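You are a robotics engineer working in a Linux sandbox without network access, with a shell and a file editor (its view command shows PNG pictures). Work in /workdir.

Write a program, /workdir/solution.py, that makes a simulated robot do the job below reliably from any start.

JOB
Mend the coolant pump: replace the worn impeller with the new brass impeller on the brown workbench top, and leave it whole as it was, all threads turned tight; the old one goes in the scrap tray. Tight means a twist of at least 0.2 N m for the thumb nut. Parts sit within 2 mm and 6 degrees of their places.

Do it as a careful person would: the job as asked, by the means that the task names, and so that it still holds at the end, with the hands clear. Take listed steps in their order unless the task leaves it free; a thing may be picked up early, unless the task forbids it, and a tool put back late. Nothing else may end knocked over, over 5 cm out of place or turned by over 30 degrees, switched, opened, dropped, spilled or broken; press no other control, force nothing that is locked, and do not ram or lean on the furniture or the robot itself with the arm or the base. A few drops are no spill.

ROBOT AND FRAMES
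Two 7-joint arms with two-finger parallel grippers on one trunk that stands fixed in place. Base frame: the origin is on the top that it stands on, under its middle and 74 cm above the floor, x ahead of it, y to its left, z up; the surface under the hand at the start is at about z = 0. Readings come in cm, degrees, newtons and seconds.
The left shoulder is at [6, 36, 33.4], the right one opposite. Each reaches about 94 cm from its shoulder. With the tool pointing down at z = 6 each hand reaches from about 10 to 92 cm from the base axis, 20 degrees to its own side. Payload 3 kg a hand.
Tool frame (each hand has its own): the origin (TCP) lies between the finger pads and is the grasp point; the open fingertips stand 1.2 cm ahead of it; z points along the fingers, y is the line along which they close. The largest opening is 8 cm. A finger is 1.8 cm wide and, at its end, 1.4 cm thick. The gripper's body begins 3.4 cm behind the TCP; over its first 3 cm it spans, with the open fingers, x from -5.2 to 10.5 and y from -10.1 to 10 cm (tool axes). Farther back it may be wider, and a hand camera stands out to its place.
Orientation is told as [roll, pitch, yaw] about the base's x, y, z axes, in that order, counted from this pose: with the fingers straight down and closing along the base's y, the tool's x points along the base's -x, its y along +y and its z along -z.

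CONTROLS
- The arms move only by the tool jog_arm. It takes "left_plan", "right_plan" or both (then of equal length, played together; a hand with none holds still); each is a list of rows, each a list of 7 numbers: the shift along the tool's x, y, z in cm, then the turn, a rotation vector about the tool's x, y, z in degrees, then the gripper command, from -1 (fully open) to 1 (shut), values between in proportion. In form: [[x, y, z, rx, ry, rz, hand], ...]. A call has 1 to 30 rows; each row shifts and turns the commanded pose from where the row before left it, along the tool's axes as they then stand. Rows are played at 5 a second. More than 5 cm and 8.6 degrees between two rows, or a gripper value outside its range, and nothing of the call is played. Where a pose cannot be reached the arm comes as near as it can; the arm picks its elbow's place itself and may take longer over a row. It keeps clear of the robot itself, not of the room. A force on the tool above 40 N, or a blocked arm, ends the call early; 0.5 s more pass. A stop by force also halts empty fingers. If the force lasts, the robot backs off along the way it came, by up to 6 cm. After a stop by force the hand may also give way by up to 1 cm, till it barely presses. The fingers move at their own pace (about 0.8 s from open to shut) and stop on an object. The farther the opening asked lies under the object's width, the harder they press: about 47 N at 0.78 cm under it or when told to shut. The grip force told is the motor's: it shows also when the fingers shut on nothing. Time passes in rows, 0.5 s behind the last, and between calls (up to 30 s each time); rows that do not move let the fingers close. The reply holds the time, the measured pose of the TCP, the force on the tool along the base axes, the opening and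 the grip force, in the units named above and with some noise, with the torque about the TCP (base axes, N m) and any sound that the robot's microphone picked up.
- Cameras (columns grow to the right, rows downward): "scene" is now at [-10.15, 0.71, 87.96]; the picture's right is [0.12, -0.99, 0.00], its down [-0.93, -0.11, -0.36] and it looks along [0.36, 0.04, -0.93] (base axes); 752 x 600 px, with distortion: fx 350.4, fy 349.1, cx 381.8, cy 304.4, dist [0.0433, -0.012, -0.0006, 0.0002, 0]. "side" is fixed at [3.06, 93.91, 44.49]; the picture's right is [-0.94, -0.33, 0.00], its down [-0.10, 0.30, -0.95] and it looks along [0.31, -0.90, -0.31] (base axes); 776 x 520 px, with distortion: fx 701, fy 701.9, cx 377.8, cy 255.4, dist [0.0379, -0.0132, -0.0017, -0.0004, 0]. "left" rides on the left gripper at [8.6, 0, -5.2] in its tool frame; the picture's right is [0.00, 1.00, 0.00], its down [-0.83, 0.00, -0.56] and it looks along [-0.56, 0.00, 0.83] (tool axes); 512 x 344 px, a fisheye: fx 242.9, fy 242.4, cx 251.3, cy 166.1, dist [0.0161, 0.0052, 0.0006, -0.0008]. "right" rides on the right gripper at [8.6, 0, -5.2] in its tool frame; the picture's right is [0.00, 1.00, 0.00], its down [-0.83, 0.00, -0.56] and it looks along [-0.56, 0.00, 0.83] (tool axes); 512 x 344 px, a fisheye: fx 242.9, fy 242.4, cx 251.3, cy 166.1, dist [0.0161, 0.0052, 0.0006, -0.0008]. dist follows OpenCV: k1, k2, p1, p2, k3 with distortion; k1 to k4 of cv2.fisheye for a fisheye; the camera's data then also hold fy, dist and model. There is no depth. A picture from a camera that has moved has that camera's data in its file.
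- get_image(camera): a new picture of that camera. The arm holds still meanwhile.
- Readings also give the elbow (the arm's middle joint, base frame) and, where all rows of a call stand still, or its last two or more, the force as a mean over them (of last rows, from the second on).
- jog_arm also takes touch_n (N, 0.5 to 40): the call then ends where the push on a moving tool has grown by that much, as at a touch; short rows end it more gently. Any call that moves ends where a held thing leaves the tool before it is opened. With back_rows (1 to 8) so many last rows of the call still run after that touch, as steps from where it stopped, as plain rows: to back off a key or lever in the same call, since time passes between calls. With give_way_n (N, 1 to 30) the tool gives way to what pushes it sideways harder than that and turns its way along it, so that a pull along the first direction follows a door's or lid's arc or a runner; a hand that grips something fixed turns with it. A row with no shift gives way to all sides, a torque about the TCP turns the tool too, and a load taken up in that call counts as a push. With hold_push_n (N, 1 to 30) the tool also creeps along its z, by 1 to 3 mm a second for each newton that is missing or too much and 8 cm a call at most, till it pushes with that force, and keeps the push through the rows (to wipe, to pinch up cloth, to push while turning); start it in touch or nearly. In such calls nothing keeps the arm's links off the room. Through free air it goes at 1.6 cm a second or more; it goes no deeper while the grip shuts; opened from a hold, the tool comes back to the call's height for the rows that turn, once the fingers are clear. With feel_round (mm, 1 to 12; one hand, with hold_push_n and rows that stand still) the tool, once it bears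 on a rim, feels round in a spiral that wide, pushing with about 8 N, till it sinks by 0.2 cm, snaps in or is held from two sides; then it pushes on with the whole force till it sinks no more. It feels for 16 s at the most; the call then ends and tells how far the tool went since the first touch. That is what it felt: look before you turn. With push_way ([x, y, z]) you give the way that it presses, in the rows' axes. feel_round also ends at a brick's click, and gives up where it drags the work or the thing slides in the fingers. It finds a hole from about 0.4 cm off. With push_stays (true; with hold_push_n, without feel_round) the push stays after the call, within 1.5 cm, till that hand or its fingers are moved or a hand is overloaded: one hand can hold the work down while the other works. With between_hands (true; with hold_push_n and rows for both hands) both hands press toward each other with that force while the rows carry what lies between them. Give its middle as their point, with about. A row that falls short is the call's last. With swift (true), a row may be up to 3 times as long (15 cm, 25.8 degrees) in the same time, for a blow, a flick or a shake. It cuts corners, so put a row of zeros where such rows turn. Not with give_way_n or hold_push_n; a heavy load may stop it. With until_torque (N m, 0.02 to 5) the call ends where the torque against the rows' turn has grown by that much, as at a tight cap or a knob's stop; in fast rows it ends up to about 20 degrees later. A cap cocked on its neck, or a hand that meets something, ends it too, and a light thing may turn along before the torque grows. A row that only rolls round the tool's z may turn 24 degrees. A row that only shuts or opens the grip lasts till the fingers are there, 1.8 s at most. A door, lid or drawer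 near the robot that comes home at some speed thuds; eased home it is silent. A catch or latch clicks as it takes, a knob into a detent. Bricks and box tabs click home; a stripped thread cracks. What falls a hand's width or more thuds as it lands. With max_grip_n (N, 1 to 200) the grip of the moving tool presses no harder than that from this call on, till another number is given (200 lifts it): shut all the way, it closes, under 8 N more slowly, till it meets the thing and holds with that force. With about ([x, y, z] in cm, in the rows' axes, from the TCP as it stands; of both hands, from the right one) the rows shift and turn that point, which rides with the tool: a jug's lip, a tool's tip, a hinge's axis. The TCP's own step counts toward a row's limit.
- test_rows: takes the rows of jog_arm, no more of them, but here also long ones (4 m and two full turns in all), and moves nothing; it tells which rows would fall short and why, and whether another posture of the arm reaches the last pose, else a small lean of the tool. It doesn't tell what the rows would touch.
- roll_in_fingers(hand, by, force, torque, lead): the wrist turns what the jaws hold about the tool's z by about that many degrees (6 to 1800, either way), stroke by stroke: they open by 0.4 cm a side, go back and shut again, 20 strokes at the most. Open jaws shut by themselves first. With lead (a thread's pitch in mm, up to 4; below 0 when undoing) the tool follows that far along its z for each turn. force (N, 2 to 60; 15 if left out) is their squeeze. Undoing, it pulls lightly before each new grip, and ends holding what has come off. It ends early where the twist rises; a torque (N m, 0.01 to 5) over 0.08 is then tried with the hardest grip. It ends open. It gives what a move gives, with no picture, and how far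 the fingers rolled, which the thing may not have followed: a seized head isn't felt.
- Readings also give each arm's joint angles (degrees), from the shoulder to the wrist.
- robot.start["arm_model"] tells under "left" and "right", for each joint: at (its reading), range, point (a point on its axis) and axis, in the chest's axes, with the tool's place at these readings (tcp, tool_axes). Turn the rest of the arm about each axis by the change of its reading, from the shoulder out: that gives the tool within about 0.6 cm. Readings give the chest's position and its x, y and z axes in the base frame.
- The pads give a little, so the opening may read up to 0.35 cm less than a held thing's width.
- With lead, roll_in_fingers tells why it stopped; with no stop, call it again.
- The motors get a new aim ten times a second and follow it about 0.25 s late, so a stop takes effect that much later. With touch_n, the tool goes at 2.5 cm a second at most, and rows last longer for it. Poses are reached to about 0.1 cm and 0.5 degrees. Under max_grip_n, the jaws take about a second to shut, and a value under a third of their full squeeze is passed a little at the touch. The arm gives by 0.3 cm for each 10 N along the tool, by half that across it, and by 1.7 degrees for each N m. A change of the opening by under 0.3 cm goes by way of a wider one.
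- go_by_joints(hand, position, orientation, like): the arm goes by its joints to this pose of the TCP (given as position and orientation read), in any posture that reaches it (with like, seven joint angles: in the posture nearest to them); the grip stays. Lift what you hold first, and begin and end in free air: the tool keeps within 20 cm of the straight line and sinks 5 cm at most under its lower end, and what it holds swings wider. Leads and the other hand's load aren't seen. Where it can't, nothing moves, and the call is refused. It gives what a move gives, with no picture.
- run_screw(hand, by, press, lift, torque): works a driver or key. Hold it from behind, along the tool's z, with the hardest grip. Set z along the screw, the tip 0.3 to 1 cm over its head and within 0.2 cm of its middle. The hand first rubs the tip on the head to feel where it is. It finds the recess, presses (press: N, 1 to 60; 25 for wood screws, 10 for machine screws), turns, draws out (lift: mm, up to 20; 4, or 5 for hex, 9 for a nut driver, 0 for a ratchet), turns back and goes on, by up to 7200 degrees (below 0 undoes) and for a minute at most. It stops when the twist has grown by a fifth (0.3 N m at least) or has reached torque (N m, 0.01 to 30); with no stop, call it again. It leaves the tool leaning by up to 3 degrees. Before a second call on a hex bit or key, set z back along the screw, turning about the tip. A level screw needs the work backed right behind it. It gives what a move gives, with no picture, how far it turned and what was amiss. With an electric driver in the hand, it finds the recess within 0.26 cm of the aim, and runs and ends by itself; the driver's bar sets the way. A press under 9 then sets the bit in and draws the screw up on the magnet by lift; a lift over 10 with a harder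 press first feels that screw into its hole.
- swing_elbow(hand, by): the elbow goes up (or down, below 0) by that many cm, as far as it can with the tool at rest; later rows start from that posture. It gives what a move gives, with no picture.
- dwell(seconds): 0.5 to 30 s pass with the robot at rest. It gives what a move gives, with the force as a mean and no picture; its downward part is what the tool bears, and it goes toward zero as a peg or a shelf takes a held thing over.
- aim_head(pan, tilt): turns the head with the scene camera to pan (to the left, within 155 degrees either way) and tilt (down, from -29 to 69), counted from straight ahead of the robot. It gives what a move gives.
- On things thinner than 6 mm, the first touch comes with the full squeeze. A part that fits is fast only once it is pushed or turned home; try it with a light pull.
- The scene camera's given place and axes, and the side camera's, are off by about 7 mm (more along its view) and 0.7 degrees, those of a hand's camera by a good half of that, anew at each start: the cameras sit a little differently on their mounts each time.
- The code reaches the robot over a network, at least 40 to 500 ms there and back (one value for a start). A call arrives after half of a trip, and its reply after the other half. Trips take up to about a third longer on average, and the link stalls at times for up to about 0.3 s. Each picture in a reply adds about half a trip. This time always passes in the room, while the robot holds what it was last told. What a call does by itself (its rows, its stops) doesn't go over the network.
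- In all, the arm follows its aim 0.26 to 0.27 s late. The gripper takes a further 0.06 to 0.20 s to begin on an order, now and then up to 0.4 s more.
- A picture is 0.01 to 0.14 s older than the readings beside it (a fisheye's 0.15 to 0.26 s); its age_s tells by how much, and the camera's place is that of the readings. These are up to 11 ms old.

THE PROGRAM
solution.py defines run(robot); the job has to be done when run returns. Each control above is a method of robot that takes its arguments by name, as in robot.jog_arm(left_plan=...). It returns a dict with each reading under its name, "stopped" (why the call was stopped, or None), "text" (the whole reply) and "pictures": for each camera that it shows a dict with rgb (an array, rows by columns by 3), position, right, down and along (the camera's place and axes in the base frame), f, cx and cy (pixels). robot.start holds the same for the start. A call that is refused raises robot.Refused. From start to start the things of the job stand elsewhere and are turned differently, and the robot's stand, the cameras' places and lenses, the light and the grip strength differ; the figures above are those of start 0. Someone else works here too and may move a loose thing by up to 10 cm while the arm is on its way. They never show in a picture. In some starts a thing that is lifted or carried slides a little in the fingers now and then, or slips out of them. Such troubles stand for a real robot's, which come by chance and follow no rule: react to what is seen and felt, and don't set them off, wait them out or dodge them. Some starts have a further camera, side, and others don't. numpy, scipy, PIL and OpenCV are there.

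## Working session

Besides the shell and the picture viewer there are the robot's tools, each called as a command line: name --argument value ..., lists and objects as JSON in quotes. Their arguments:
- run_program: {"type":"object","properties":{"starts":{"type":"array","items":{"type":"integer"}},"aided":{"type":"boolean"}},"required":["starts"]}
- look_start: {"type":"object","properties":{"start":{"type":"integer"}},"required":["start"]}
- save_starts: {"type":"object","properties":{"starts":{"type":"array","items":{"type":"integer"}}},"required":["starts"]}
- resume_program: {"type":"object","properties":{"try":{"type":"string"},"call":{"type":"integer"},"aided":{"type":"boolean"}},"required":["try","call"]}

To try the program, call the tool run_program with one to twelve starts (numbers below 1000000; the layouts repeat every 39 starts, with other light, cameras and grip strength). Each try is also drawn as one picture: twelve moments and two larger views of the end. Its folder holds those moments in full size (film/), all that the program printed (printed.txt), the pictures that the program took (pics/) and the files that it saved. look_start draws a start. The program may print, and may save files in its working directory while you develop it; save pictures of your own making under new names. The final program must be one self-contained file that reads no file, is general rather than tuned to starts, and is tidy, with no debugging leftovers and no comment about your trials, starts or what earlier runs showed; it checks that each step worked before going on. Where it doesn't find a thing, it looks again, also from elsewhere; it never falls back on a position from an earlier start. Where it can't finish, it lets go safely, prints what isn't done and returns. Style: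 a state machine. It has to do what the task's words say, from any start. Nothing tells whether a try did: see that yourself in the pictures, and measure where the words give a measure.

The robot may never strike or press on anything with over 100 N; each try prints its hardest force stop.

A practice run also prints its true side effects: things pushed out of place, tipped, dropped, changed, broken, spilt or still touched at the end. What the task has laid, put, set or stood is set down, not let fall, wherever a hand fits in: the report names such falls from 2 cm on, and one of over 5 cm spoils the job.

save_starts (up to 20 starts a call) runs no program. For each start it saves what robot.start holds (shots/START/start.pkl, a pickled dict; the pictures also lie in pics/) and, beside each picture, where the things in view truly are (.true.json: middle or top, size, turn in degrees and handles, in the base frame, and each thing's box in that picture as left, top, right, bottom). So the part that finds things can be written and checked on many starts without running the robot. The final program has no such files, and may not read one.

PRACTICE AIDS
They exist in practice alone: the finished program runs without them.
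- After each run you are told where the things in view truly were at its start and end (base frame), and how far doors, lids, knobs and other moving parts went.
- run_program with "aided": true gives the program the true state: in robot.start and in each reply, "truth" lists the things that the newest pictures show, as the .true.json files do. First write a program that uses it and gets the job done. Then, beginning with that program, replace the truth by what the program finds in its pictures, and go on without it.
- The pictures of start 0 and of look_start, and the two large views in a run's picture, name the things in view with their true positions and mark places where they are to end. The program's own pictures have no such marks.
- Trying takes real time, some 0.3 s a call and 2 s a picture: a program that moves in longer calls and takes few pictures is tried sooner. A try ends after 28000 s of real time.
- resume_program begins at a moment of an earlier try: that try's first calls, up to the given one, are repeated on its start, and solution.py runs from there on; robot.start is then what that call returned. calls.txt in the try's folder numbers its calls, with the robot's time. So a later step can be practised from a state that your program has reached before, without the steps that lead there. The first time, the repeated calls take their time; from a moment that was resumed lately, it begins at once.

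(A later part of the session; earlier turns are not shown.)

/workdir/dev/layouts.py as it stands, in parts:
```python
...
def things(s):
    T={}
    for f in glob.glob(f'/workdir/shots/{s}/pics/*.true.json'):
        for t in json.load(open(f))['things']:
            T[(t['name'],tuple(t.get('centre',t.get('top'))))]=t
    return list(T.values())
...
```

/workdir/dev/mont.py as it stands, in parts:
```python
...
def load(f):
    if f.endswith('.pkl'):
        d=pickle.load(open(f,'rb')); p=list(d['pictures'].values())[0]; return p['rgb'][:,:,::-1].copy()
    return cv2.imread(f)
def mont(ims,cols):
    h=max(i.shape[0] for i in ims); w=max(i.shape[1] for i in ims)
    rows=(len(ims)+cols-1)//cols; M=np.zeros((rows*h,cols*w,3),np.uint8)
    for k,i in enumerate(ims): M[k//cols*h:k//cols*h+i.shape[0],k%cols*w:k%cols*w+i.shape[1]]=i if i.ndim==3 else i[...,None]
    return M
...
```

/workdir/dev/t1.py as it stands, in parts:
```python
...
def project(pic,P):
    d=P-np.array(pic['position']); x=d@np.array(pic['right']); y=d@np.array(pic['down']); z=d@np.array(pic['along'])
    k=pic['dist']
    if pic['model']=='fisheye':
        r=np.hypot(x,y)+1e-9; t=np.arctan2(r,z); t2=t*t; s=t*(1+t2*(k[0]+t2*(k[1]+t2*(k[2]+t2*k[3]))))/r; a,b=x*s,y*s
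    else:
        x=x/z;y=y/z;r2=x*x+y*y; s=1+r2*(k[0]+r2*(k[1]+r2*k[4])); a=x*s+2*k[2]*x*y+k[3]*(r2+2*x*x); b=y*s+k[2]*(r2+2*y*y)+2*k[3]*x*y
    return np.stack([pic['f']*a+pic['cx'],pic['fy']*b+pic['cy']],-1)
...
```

View /workdir/my/a.png

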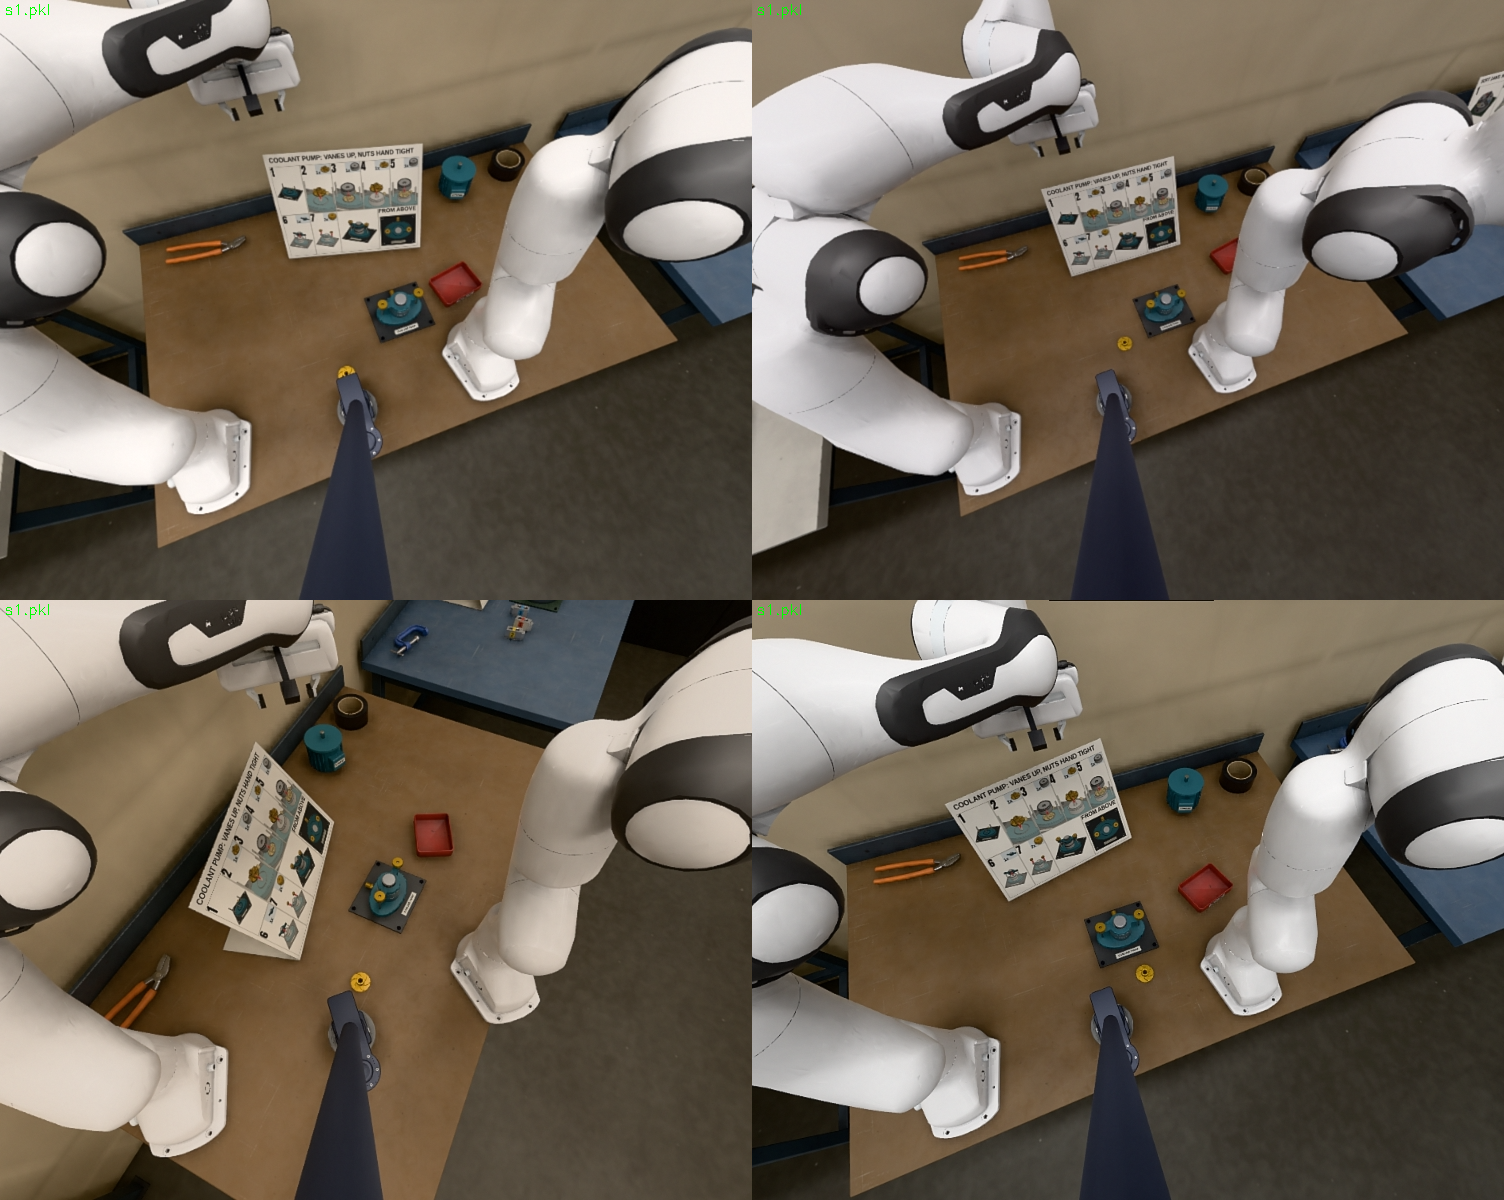

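```bash
cd /workdir; cat > dev/t3.py <<'E'
import pickle,numpy as np,cv2,sys
sys.path.insert(0,'dev'); from mont import mont; from t1 import project
np.set_printoptions(precision=2,suppress=True,linewidth=200)
st=pickle.load(open('shots/5/start.pkl','rb'))
ims=[]
for cam,crop in (('side',(560,250,776,520)),('scene',(260,420,420,600))):
    pic=st['pictures'][cam]; im=pic['rgb'][:,:,::-1].copy(); S=4
    im=cv2.resize(im,None,fx=S,fy=S,interpolation=cv2.INTER_CUBIC)
    def draw(P,c):
        uv=(project(pic,np.array(P,float))+.5)*S; cv2.polylines(im,[uv.astype(np.int32)],True,c,1)
    t=np.linspace(0,6.28,40)
    for r,z in ((6.5,0),(6.5,5),(5,10)): draw(np.c_[r*np.cos(t),r*np.sin(t),z+0*t],(0,255,0))
    for z in (11,13): draw([[7,-2.7,z],[7,2.7,z],[-7,2.7,z],[-7,-2.7,z]],(0,0,255))
    ims.append(im[crop[1]*S:crop[3]*S,crop[0]*S:crop[2]*S])
cv2.imwrite('my/a.png',mont(ims,2))
def table(rgb):
    L=np.log(rgb.astype(np.float32)+4); c=np.stack([L[...,0]-L[...,1],L[...,2]-L[...,1],L[...,1]],-1); return c
from layouts import things
for s in range(0,39,2):
    st=pickle.load(open(f'shots/{s}/start.pkl','rb')); pic=st['pictures']['scene']; c=table(cv2.GaussianBlur(pic['rgb'],(0,0),.6))
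    def at(P):
        uv=project(pic,np.array(P,float)).round().astype(int); return np.median(c[uv[:,1].clip(0,599),uv[:,0].clip(0,751)],0)
    X,Y=np.meshgrid(np.arange(12,24,1.),np.arange(-5,12,1.)); tb=at(np.c_[X.ravel(),Y.ravel(),0*X.ravel()])
    T=things(s); g=lambda n:[t for t in T if t['name']==n]; t=np.linspace(0,6.28,20)
    ring=lambda p,r,z:np.c_[p[0]+r*np.cos(t),p[1]+r*np.sin(t),z+0*t]
    I=[t_ for t_ in g('brass impeller')][0]['centre']; C=g('suction cover')[0]['centre']; N=g('thumb nut')[0]['centre']
    print(s,'table',tb,'imp',at(ring(I,1.5,.3))-tb,'nut',at(ring(N,.7,9.5))-tb,'teal',at(ring(C,4,2.2))-tb,'plate',at(ring(C,7.3,.6))-tb,'tray',at(ring(g('scrap tray')[0]['centre'],2,.5))-tb if g('scrap tray') else '')
E
python dev/t3.py
```

```text
0 table [ 0.18 -0.28  4.66] imp [ 0.07 -1.73 -0.09] nut [ 0.04 -1.11  0.21] teal [-0.7   0.41 -0.02] plate [-0.25  0.32 -0.48] tray 
2 table [ 0.22 -0.34  4.57] imp [ 0.04 -1.57  0.18] nut [ 0.02 -1.09  0.21] teal [-0.86  0.46 -0.07] plate [-0.27  0.32 -0.59] tray [ 0.88  0.09 -0.72]
4 table [ 0.24 -0.29  4.57] imp [ 0.04 -1.38  0.11] nut [-0.05 -0.66 -0.11] teal [-0.77  0.41 -0.28] plate [-0.24  0.35 -0.61] tray [ 0.56  0.24 -0.45]
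6 table [ 0.3  -0.41  4.2 ] imp [ 0.02 -1.38  0.09] nut [-0.04 -0.84  0.06] teal [-1.04  0.57 -0.11] plate [-0.26  0.41 -0.74] tray [ 0.9   0.25 -0.77]
8 table [ 0.24 -0.37  4.44] imp [ 0.01 -1.16  0.47] nut [-0.01 -0.92  0.44] teal [-0.73  0.47 -0.04] plate [-0.27  0.37 -0.5 ] tray [ 0.62  0.24 -0.39]
10 table [ 0.28 -0.43  4.48] imp [ 0.02 -0.58  0.42] nut [-0.06 -0.78  0.17] teal [-0.45  0.38 -0.18] plate [-0.23  0.32 -0.34] tray [ 0.58  0.19 -0.4 ]
12 table [ 0.21 -0.34  4.38] imp [ 0.   -1.26  0.4 ] nut [-0.01 -1.13  0.18] teal [-1.    0.53 -0.05] plate [-0.32  0.44 -0.71] tray [ 1.1   0.05 -1.18]
14 table [ 0.27 -0.41  4.69] imp [ 0.02 -0.51  0.01] nut [-0.15 -0.13 -0.73] teal [-0.74  0.43 -0.17] plate [-0.17  0.26 -0.39] tray [ 0.7   0.06 -0.62]
16 table [ 0.19 -0.26  4.56] imp [ 0.02 -0.98  0.47] nut [-0.04 -0.58  0.25] teal [-0.73  0.43 -0.04] plate [-0.27  0.36 -0.58] tray [ 0.68  0.25 -0.5 ]
18 table [ 0.22 -0.31  4.51] imp [ 0.06 -1.57 -0.14] nut [-0.04 -0.69  0.04] teal [-0.88  0.45 -0.2 ] plate [-0.27  0.35 -0.49] tray [ 0.86  0.2  -0.81]
20 table [ 0.26 -0.39  4.32] imp [ 0.03 -1.28  0.06] nut [-0.03 -0.63  0.04] teal [-1.03  0.55 -0.08] plate [-0.22  0.37 -0.64] tray [ 0.8   0.26 -0.62]
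22 table [ 0.26 -0.42  4.39] imp [ 0.01 -0.13  0.04] nut [-1.5   0.57 -0.43] teal [-0.87  0.55 -0.11] plate [-0.27  0.43 -0.1 ] tray [ 0.94  0.06 -0.85]
24 table [ 0.17 -0.34  4.41] imp [ 0.   -0.8   0.63] nut [-0.03 -0.68  0.35] teal [-0.76  0.47 -0.1 ] plate [-0.29  0.38 -0.51] tray [ 0.65  0.22 -0.41]
26 table [ 0.22 -0.37  4.45] imp [ 0.02 -1.07  0.16] nut [-0.06 -0.4  -0.14] teal [-0.97  0.52 -0.14] plate [-0.2   0.3  -0.66] tray [ 0.8   0.19 -0.69]
28 table [ 0.23 -0.48  4.37] imp [ 0.01 -1.22  0.27] nut [-0.06 -0.45 -0.14] teal [-1.1   0.59 -0.15] plate [-0.26  0.41 -0.62] tray 
30 table [ 0.24 -0.43  4.6 ] imp [ 0.03 -0.96  0.03] nut [-0.06 -0.84 -0.23] teal [-0.72  0.38 -0.31] plate [-0.23  0.27 -0.64] tray [ 0.75  0.04 -0.64]
32 table [ 0.24 -0.41  4.52] imp [ 0.04 -1.28 -0.09] nut [-0.01 -0.63 -0.04] teal [-0.82  0.49 -0.1 ] plate [-0.23  0.28 -0.62] tray [ 0.84  0.07 -0.92]
34 table [ 0.23 -0.38  4.75] imp [ 0.03 -0.55  0.05] nut [-0.64  0.34 -0.17] teal [-0.52  0.38 -0.12] plate [-0.18  0.26 -0.37] tray [ 0.35  0.24 -0.2 ]
36 table [ 0.36 -0.51  4.45] imp [ 0.05 -1.65 -0.16] nut [-0.02 -1.05  0.24] teal [-0.92  0.59 -0.05] plate [-0.28  0.38 -0.6 ] tray [ 0.91  0.13 -0.87]
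38 table [ 0.18 -0.27  4.63] imp [ 0.02 -0.14 -0.01] nut [-0.69  0.39 -0.19] teal [-0.49  0.33 -0.36] plate [-0.19  0.29 -0.26] tray [ 0.63  0.22 -0.46]
```

View /workdir/my/a.png

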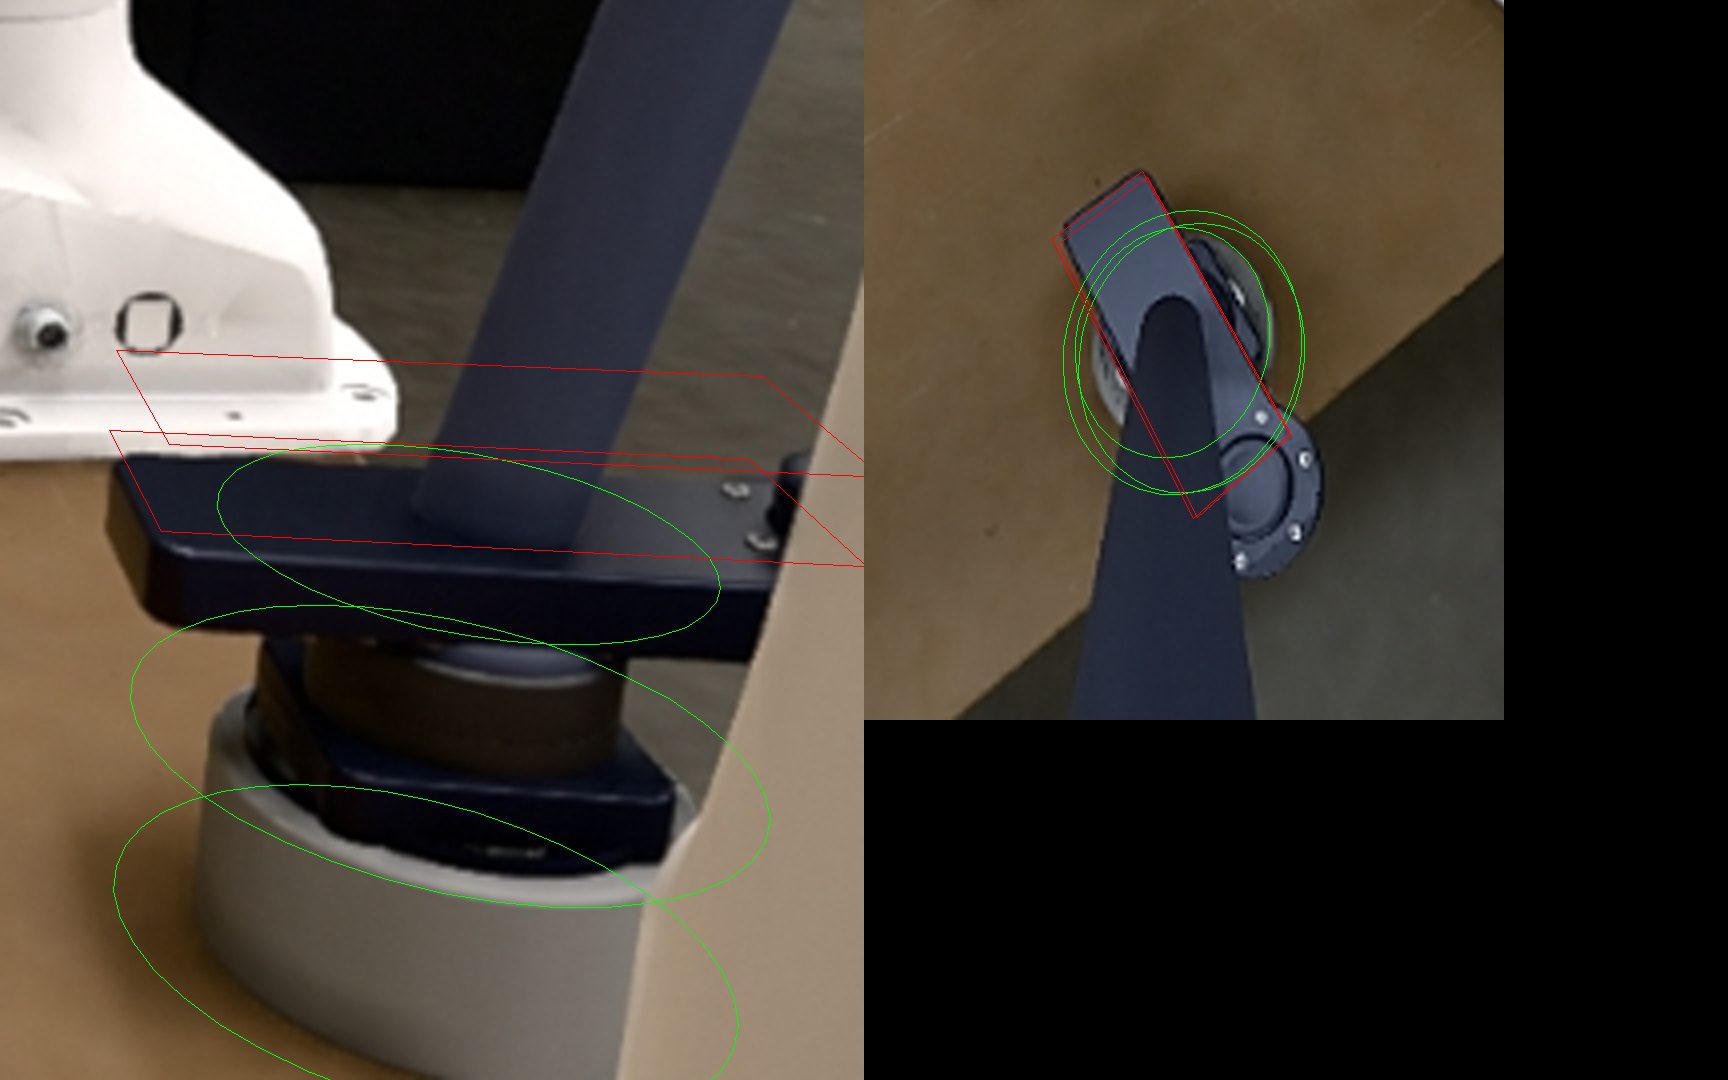

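```bash
cd /workdir; mkdir -p src; cat > src/a_vision.py <<'E'
import re
from dataclasses import dataclass

import cv2
import numpy as np
from scipy.optimize import least_squares
from scipy.spatial.transform import Rotation

STUD = 5.2            # from the shaft to either stud
NUT_TOP = 9.5         # top of a tight nut


def heading(degrees):
    """The level unit vector (or vectors) at an angle."""
    angle = np.radians(degrees)
    return np.stack([np.cos(angle), np.sin(angle)], -1)


def bearing(vector):
    return float(np.degrees(np.arctan2(vector[1], vector[0])))


def wrap(angle, period=360.0):
    return (angle + period / 2) % period - period / 2


def at_height(xy, z):
    xy = np.asarray(xy, float)
    return np.concatenate([xy, np.broadcast_to(z, xy.shape[:-1])[..., None]], -1)


class Grid:
    """Square cells on a level plane; rows run along x, columns along y."""

    def __init__(self, centre, half, cell):
        steps = np.arange(-round(half / cell), round(half / cell) + 1) * cell
        self.cell = cell
        self.xy = np.asarray(centre, float) + np.stack(np.meshgrid(steps, steps, indexing='ij'), -1)

    def read(self, layer, xy):
        index = np.rint((np.asarray(xy) - self.xy[0, 0]) / self.cell).astype(int).clip(0, len(self.xy) - 1)
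        return layer[index[..., 0], index[..., 1]]

    def best(self, score):
        index = np.unravel_index(np.argmax(score), score.shape)
        return self.xy[index], float(score[index])

    def kernel(self, reach):
        """The offsets of the cells within reach of a middle one."""
        return Grid((0, 0), reach, self.cell).xy

    def share(self, mask, inner, outer):
        """For each cell, how much of the ring round it is in the mask."""
        distance = np.linalg.norm(self.kernel(outer), axis=-1)
        ring = ((distance >= inner) & (distance <= outer)).astype(np.float32)
        return cv2.filter2D(mask.astype(np.float32), -1, ring / ring.sum(), borderType=cv2.BORDER_CONSTANT)


COLOURS = {
    'bench': lambda red, blue, light: (abs(red) < 0.1) & (abs(blue) < 0.17) & (abs(light) < 0.6),
    'brass': lambda red, blue, light: (blue < -0.3) & (abs(red) < 0.3),
    'teal': lambda red, blue, light: (red < -0.42) & (blue > 0.15),
    'red': lambda red, blue, light: (red > 0.28) & (blue > -0.15),
    'steel': lambda red, blue, light: (red > -0.5) & (red < -0.08) & (blue > 0.17),
    'black': lambda red, blue, light: (red > -0.45) & (red < -0.08) & (blue > 0.15) & (light < -0.1),
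    'dark': lambda red, blue, light: light < -0.35,
}


class View:
    """A picture and its camera. Colours are logarithms, counted from the bench top's brown."""

    def __init__(self, picture, mount=(0,) * 6):
        self.picture = picture
        self.remount(mount)
        log = np.log(cv2.GaussianBlur(picture['rgb'].astype(np.float32), (0, 0), 0.6) + 6)
        self.colour = np.stack([log[..., 0] - log[..., 1], log[..., 2] - log[..., 1], log[..., 1]], -1)
        seen = self.sample(at_height(Grid((25, 0), 30, 0.5).xy, 0)) if picture['model'] != 'fisheye' else self.colour
        brown = seen[(seen[..., 0] > 0.1) & (seen[..., 0] < 0.5) & (seen[..., 1] < -0.18) & (seen[..., 1] > -0.75)]
        self.colour -= np.median(brown, 0) if len(brown) > 500 else np.float32([0.23, -0.36, 4.5])

    def remount(self, mount):
        """Correct the camera's given place by a shift and a rotation vector in its own axes."""
        axes = np.array([self.picture[name] for name in ('right', 'down', 'along')], float).T
        self.origin = np.array(self.picture['position']) + axes @ mount[:3]
        self.axes = axes @ Rotation.from_rotvec(mount[3:]).as_matrix()

    def project(self, points):
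        x, y, z = np.moveaxis((points - self.origin) @ self.axes, -1, 0)
        k = self.picture['dist']
        if self.picture['model'] == 'fisheye':
            across = np.hypot(x, y) + 1e-9
            angle = np.arctan2(across, z)
            scale = angle * np.polyval([*k[::-1], 1], angle ** 2) / across
            u, v = x * scale, y * scale
        else:
            x, y = (np.clip(side / np.maximum(z, 1e-3), -1.6, 1.6) for side in (x, y))
            square = x * x + y * y
            scale = np.polyval([k[4], k[1], k[0], 1], square)
            u = x * scale + 2 * k[2] * x * y + k[3] * (square + 2 * x * x)
            v = y * scale + 2 * k[3] * x * y + k[2] * (square + 2 * y * y)
        return np.stack([self.picture['f'] * u + self.picture['cx'], self.picture['fy'] * v + self.picture['cy']], -1)

    def sample(self, points):
        """The colours seen at a table of points; black outside the picture."""
        pixels = self.project(points).astype(np.float32)
        return cv2.remap(self.colour, pixels, None, cv2.INTER_LINEAR, borderValue=(-0.2, 0.3, -2.7))

    def shows(self, name, xy, z):
        return COLOURS[name](*np.moveaxis(self.sample(at_height(xy, z)), -1, 0))

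    def circles(self, grid, radius, z):
        """For each cell, how well an edge runs round it at this radius and height (up to 1)."""
        patch = cv2.GaussianBlur(self.sample(at_height(grid.xy, z)), (0, 0), 0.8)
        dx, dy = np.gradient(patch, grid.cell, axis=(0, 1))
        xx, xy, yy = (dx * dx).sum(-1), (dx * dy).sum(-1), (dy * dy).sum(-1)
        weight = 1 / (xx + yy + 0.4)
        offsets = grid.kernel(radius + 3 * grid.cell)
        ring = np.exp(-0.5 * ((np.linalg.norm(offsets, axis=-1) - radius) / grid.cell) ** 2)
        turn = 2 * np.arctan2(offsets[..., 1], offsets[..., 0])
        return sum(cv2.filter2D(field * weight, -1, (ring * wave / ring.sum()).astype(np.float32))
                   for field, wave in ((xx - yy, np.cos(turn)), (2 * xy, np.sin(turn))))

    def fit_circle(self, xy, radius, top, depth=0.0):
        """Fit the outline of an upright cylinder near xy: its middle, and the share of the outline found."""
        ways = heading(np.arange(0, 360, 5))
        for reach in (0.3, 0.16, 0.12):
            rim = xy + radius * ways
            faces_camera = ((self.origin[:2] - rim) * ways).sum(-1) > 0
            steps = np.linspace(-reach, reach, 33)
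            lines = at_height(rim[:, None] + steps[:, None] * ways[:, None], (top - depth * faces_camera)[:, None])
            edge = np.linalg.norm(np.gradient(self.sample(lines), steps, axis=1), axis=-1)
            edge = cv2.GaussianBlur(edge, (7, 1), 0)
            offset = steps[np.argmax(edge, 1)]
            strength = np.minimum(edge.max(1) / 2.0, 1) * (abs(offset) < reach)
            model = np.c_[ways, np.ones(len(ways))]
            weight = strength
            for scale in (0.12, 0.08, 0.05, 0.04, 0.04):
                shift = np.linalg.solve((model.T * weight) @ model + np.diag([0.1, 0.1, 3]), (model.T * weight) @ offset)
                misfit = offset - model @ shift
                weight = strength / (1 + (misfit / scale) ** 2) ** 2
            xy = xy + shift[:2]
        self.debug = shift[2]
        return xy, float(np.mean((abs(misfit) < 0.06) & (strength > 0.3)))
E
cat > dev/t4.py <<'E'
import pickle,sys,glob
sys.path[:0]=['dev','src']; from mont import mont; from a_vision import *
np.set_printoptions(precision=3,suppress=True,linewidth=200)
def load(f):
    d=pickle.load(open(f,'rb')); return list(d['pictures'].values())[0],d.get('truth')
def flat(v,c,z,half,cell):
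    uv=v.project(at_height(Grid(c,half,cell).xy,z)).astype(np.float32); return cv2.remap(v.picture['rgb'][:,:,::-1],uv,None,cv2.INTER_CUBIC)
if __name__=='__main__':
  ims=[]
  for run in ['003_start5','015_start9','015_start14','015_start38','016_start13','016_start29','016_start10','016_start7']:
    obs=[]
    for f in sorted(glob.glob(f'runs/{run}/p*.pkl')):
        pic,T=load(f); v=View(pic); N=[np.array(t['centre'][:2]) for t in T if t['name']=='thumb nut']
        C=[t for t in T if t['name']=='suction cover'][0]
        for sgn in (-1,1):
            n=np.array(C['centre'][:2])+sgn*5.2*heading(C['yaw'])
            g=Grid(n,3,0.1); c,s=g.best(v.circles(g,1.32,9.4)*(g.share(v.shows('brass',g.xy,9.4),0,1.3)>.15)); c2,q=v.fit_circle(c,1.32,9.45,0.75)
            obs.append((v,sgn,v.project(at_height(c2,9.45)),q,s,v.debug))
            if run in('015_start9','016_start29','016_start7','015_start38') and len(obs)<=8:
                im=flat(v,c2,9.45,2,0.025); cv2.circle(im,(80,80),int(1.32/.025),(0,0,255),1); ims.append(im)
    def res(x):
        out=[]
        for v,sgn,uv,*_ in obs:
            v.remount(x[3:]); out+=list((v.project(at_height(x[:2]+sgn*5.2*heading(x[2]),9.45))-uv)/0.3)
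        return np.r_[out,x[3:6]/0.3,x[6:]/0.006]
    r=least_squares(res,np.r_[C['centre'][:2],C['yaw'],np.zeros(6)],loss='soft_l1')
    print(run,'pump',r.x[:3],C['centre'],'mount',r.x[3:6],np.degrees(r.x[6:]),'rms px',round(np.std(res(r.x)[:-6])*.3,2)); print('   q',np.round([o[3] for o in obs],2),'s',np.round([o[4] for o in obs],2),'dr',np.round([o[5] for o in obs],2))
    np.save(f'my/mount_{run.split("start")[1]}.npy',r.x[3:])
  cv2.imwrite('my/a.png',mont(ims,8))
E
python dev/t4.py
```

```text
003_start5 pump [ 27.496 -14.982 -90.196] [27.5, -15.0, 7.9] mount [-0.114  0.18  -0.629] [-0.933  0.47   0.31 ] rms px 0.51
   q [0.44 0.42 0.49 0.57 0.35 0.54 0.76 0.39 0.79 0.54] s [0.86 0.86 0.86 0.81 0.71 0.83 0.89 0.78 0.9  0.77] dr [-0.06 -0.06 -0.06 -0.06 -0.04 -0.07 -0.05 -0.02 -0.06 -0.04]
015_start9 pump [ 29.982 -19.405 -46.01 ] [30.0, -19.5, 7.9] mount [ 0.075  0.435 -0.567] [0.131 0.117 0.237] rms px 16.54
   q [0.85 0.58 0.56 0.69 0.57 0.61 0.71 0.62 0.68 0.12] s [ 0.88  0.76  0.91  0.9   0.52  0.81  0.86  0.82  0.81 -0.  ] dr [-0.05 -0.04 -0.06 -0.07 -0.06 -0.06 -0.07 -0.07 -0.07  0.  ]
015_start14 pump [ 27.531 -15.032 -90.124] [27.5, -15.0, 7.9] mount [ 0.16  -0.203  0.063] [-0.085  0.034 -0.027] rms px 17.49
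   q [0.81 0.82 0.53 0.76 0.54 0.71 0.53 0.79 0.78 0.11] s [0.94 0.88 0.93 0.94 0.75 0.89 0.92 0.89 0.88 0.  ] dr [-0.02 -0.03 -0.06 -0.02 -0.04 -0.   -0.01 -0.03  0.   -0.  ]
015_start38 pump [ 30.076 -19.455 -44.587] [30.0, -19.5, 7.9] mount [-0.105  0.337 -0.154] [ 1.357  0.766 -0.14 ] rms px 16.09
   q [0.86 0.78 0.79 0.81 0.71 0.72 0.81 0.78 0.72 0.07] s [ 0.94  0.87  0.93  0.93  0.59  0.87  0.91  0.91  0.8  -0.  ] dr [-0.01 -0.04 -0.05 -0.05 -0.03 -0.03 -0.03 -0.05 -0.03  0.01]
016_start13 pump [ 22.523 -20.027 -90.086] [22.5, -20.0, 7.9] mount [-0.083 -0.255 -0.175] [ 0.539 -0.046 -0.07 ] rms px 0.3
   q [0.78 0.85 0.85 0.68 0.76 0.62 0.9  0.85] s [0.94 0.91 0.93 0.89 0.94 0.9  0.92 0.9 ] dr [-0.01 -0.   -0.03 -0.03 -0.03  0.   -0.04 -0.01]
016_start29 pump [ 22.542 -24.97  -89.905] [22.5, -25.0, 7.9] mount [-0.012  0.082 -0.656] [ 0.143  0.021 -0.107] rms px 0.6
   q [0.65 0.82 0.64 0.58 0.9  0.6  0.76 0.78] s [0.92 0.71 0.9  0.9  0.91 0.82 0.89 0.85] dr [-0.04 -0.05 -0.07 -0.08 -0.06 -0.07 -0.07 -0.06]
016_start10 pump [ 30.054 -19.432 -44.37 ] [30.1, -19.4, 7.9] mount [ 0.382 -0.434  0.069] [-0.059 -0.008 -0.165] rms px 0.67
   q [0.85 0.79 0.89 0.69 0.97 0.76 0.74 0.65] s [0.94 0.88 0.94 0.91 0.93 0.89 0.92 0.91] dr [ 0.02 -0.02  0.01 -0.02  0.03  0.01  0.    0.01]
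016_start7 pump [ 22.434  -9.958 -89.948] [22.5, -10.0, 7.9] mount [0.223 0.014 0.154] [ 0.019  0.193 -0.088] rms px 0.44
   q [0.82 0.79 0.61 0.62 0.83 0.76 0.99 0.75] s [0.94 0.85 0.94 0.91 0.95 0.87 0.92 0.88] dr [-0.03 -0.03 -0.05 -0.06 -0.04 -0.01 -0.02 -0.02]
```

View /workdir/my/a.png

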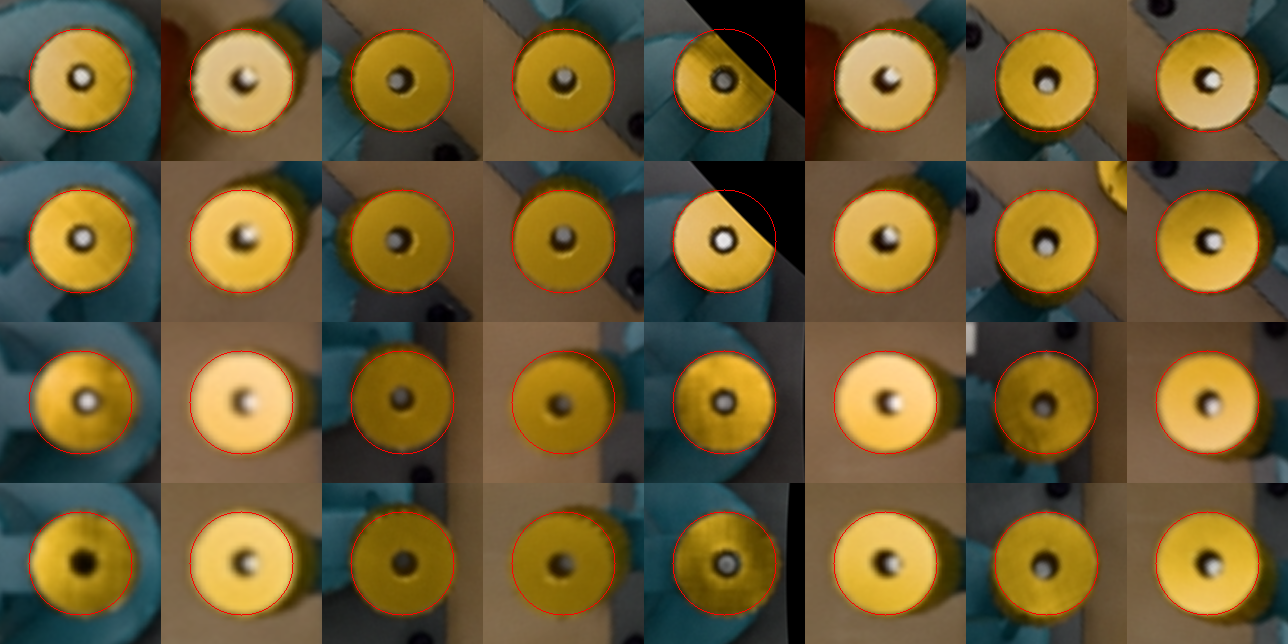

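```bash
cd /workdir; cat > dev/t5.py <<'E'
import sys; sys.path[:0]=['dev','src']; from t4 import *
ims=[]
def show(f,mount,name,z,half,cell,k=0,near=None):
    pic,T=load(f); v=View(pic,np.load(f'my/mount_{mount}.npy')); L=[t for t in T if t['name']==name]
    t=L[k] if near is None else min(L,key=lambda t:np.linalg.norm(np.array(t['centre'])-near)); print(f,t['centre'],t['yaw'],t['tilt'],t['foot_top_z'],v.origin)
    im=flat(v,t['centre'][:2],z,half,cell); n=im.shape[0]//2
    for i in range(-int(half),int(half)+1):
        p=int(round(n+i/cell)); cv2.line(im,(p,n-4),(p,n+4),(0,255,0)); cv2.line(im,(n-4,p),(n+4,p),(0,255,0))
    ims.append(im)
show('runs/016_start13/p0.pkl',13,'suction cover',0.6,10,0.04)
show('runs/016_start13/p1.pkl',13,'suction cover',0.6,10,0.04)
show('runs/016_start13/p2.pkl',13,'suction cover',9.2,10,0.04)
show('runs/007_start5/c5.pkl',5,'suction cover',3.5,7.5,0.03)
show('runs/007_start5/c1.pkl',5,'suction cover',7.9,7.5,0.03)
show('runs/008_start5/e9.pkl',5,'stage chamber',2.5,3.75,0.015,near=[40,10,1.3])
show('runs/003_start5/imp0.pkl',5,'brass impeller',0.15,3.75,0.015)
show('runs/003_start5/imp0.pkl',5,'brass impeller',0.8,3.75,0.015)
show('runs/013_start5/k5.pkl',5,'brass impeller',0.8,3.75,0.015,near=[30,0,1]) if 0 else show('runs/008_start5/e9.pkl',5,'brass impeller',0.8,3.75,0.015,near=[40,10,1.3])
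cv2.imwrite('my/a.png',mont(ims,3))
E
python dev/t5.py
```

```text
runs/016_start13/p0.pkl [22.5, -20.0, 7.9] -90.0 0 [6.6, 9.2] [ 22.408 -11.141  29.083]
runs/016_start13/p1.pkl [22.5, -20.0, 7.9] -90.0 0 [6.6, 9.2] [ 17.29  -17.188  23.323]
runs/016_start13/p2.pkl [22.5, -20.0, 7.9] -90.0 0 [6.6, 9.2] [ 22.357 -14.091  23.292]
runs/007_start5/c5.pkl [22.0, 12.0, 3.5] -90.0 0 [2.2, 4.8] [21.806 20.733 20.032]
runs/007_start5/c1.pkl [27.5, -15.0, 7.9] -90.0 0 [6.6, 9.2] [27.245 -6.214 17.721]
runs/008_start5/e9.pkl [44.3, 10.1, 1.3] -90.0 0 [0.0, 2.5] [44.275 18.929 11.98 ]
runs/003_start5/imp0.pkl [26.5, -0.6, 0.9] -44.0 0 [0.0, 1.7] [26.607  8.34  10.813]
runs/003_start5/imp0.pkl [26.5, -0.6, 0.9] -44.0 0 [0.0, 1.7] [26.607  8.34  10.813]
runs/008_start5/e9.pkl [36.3, 15.7, 0.9] -90.0 0 [0.0, 1.7] [44.275 18.929 11.98 ]
```

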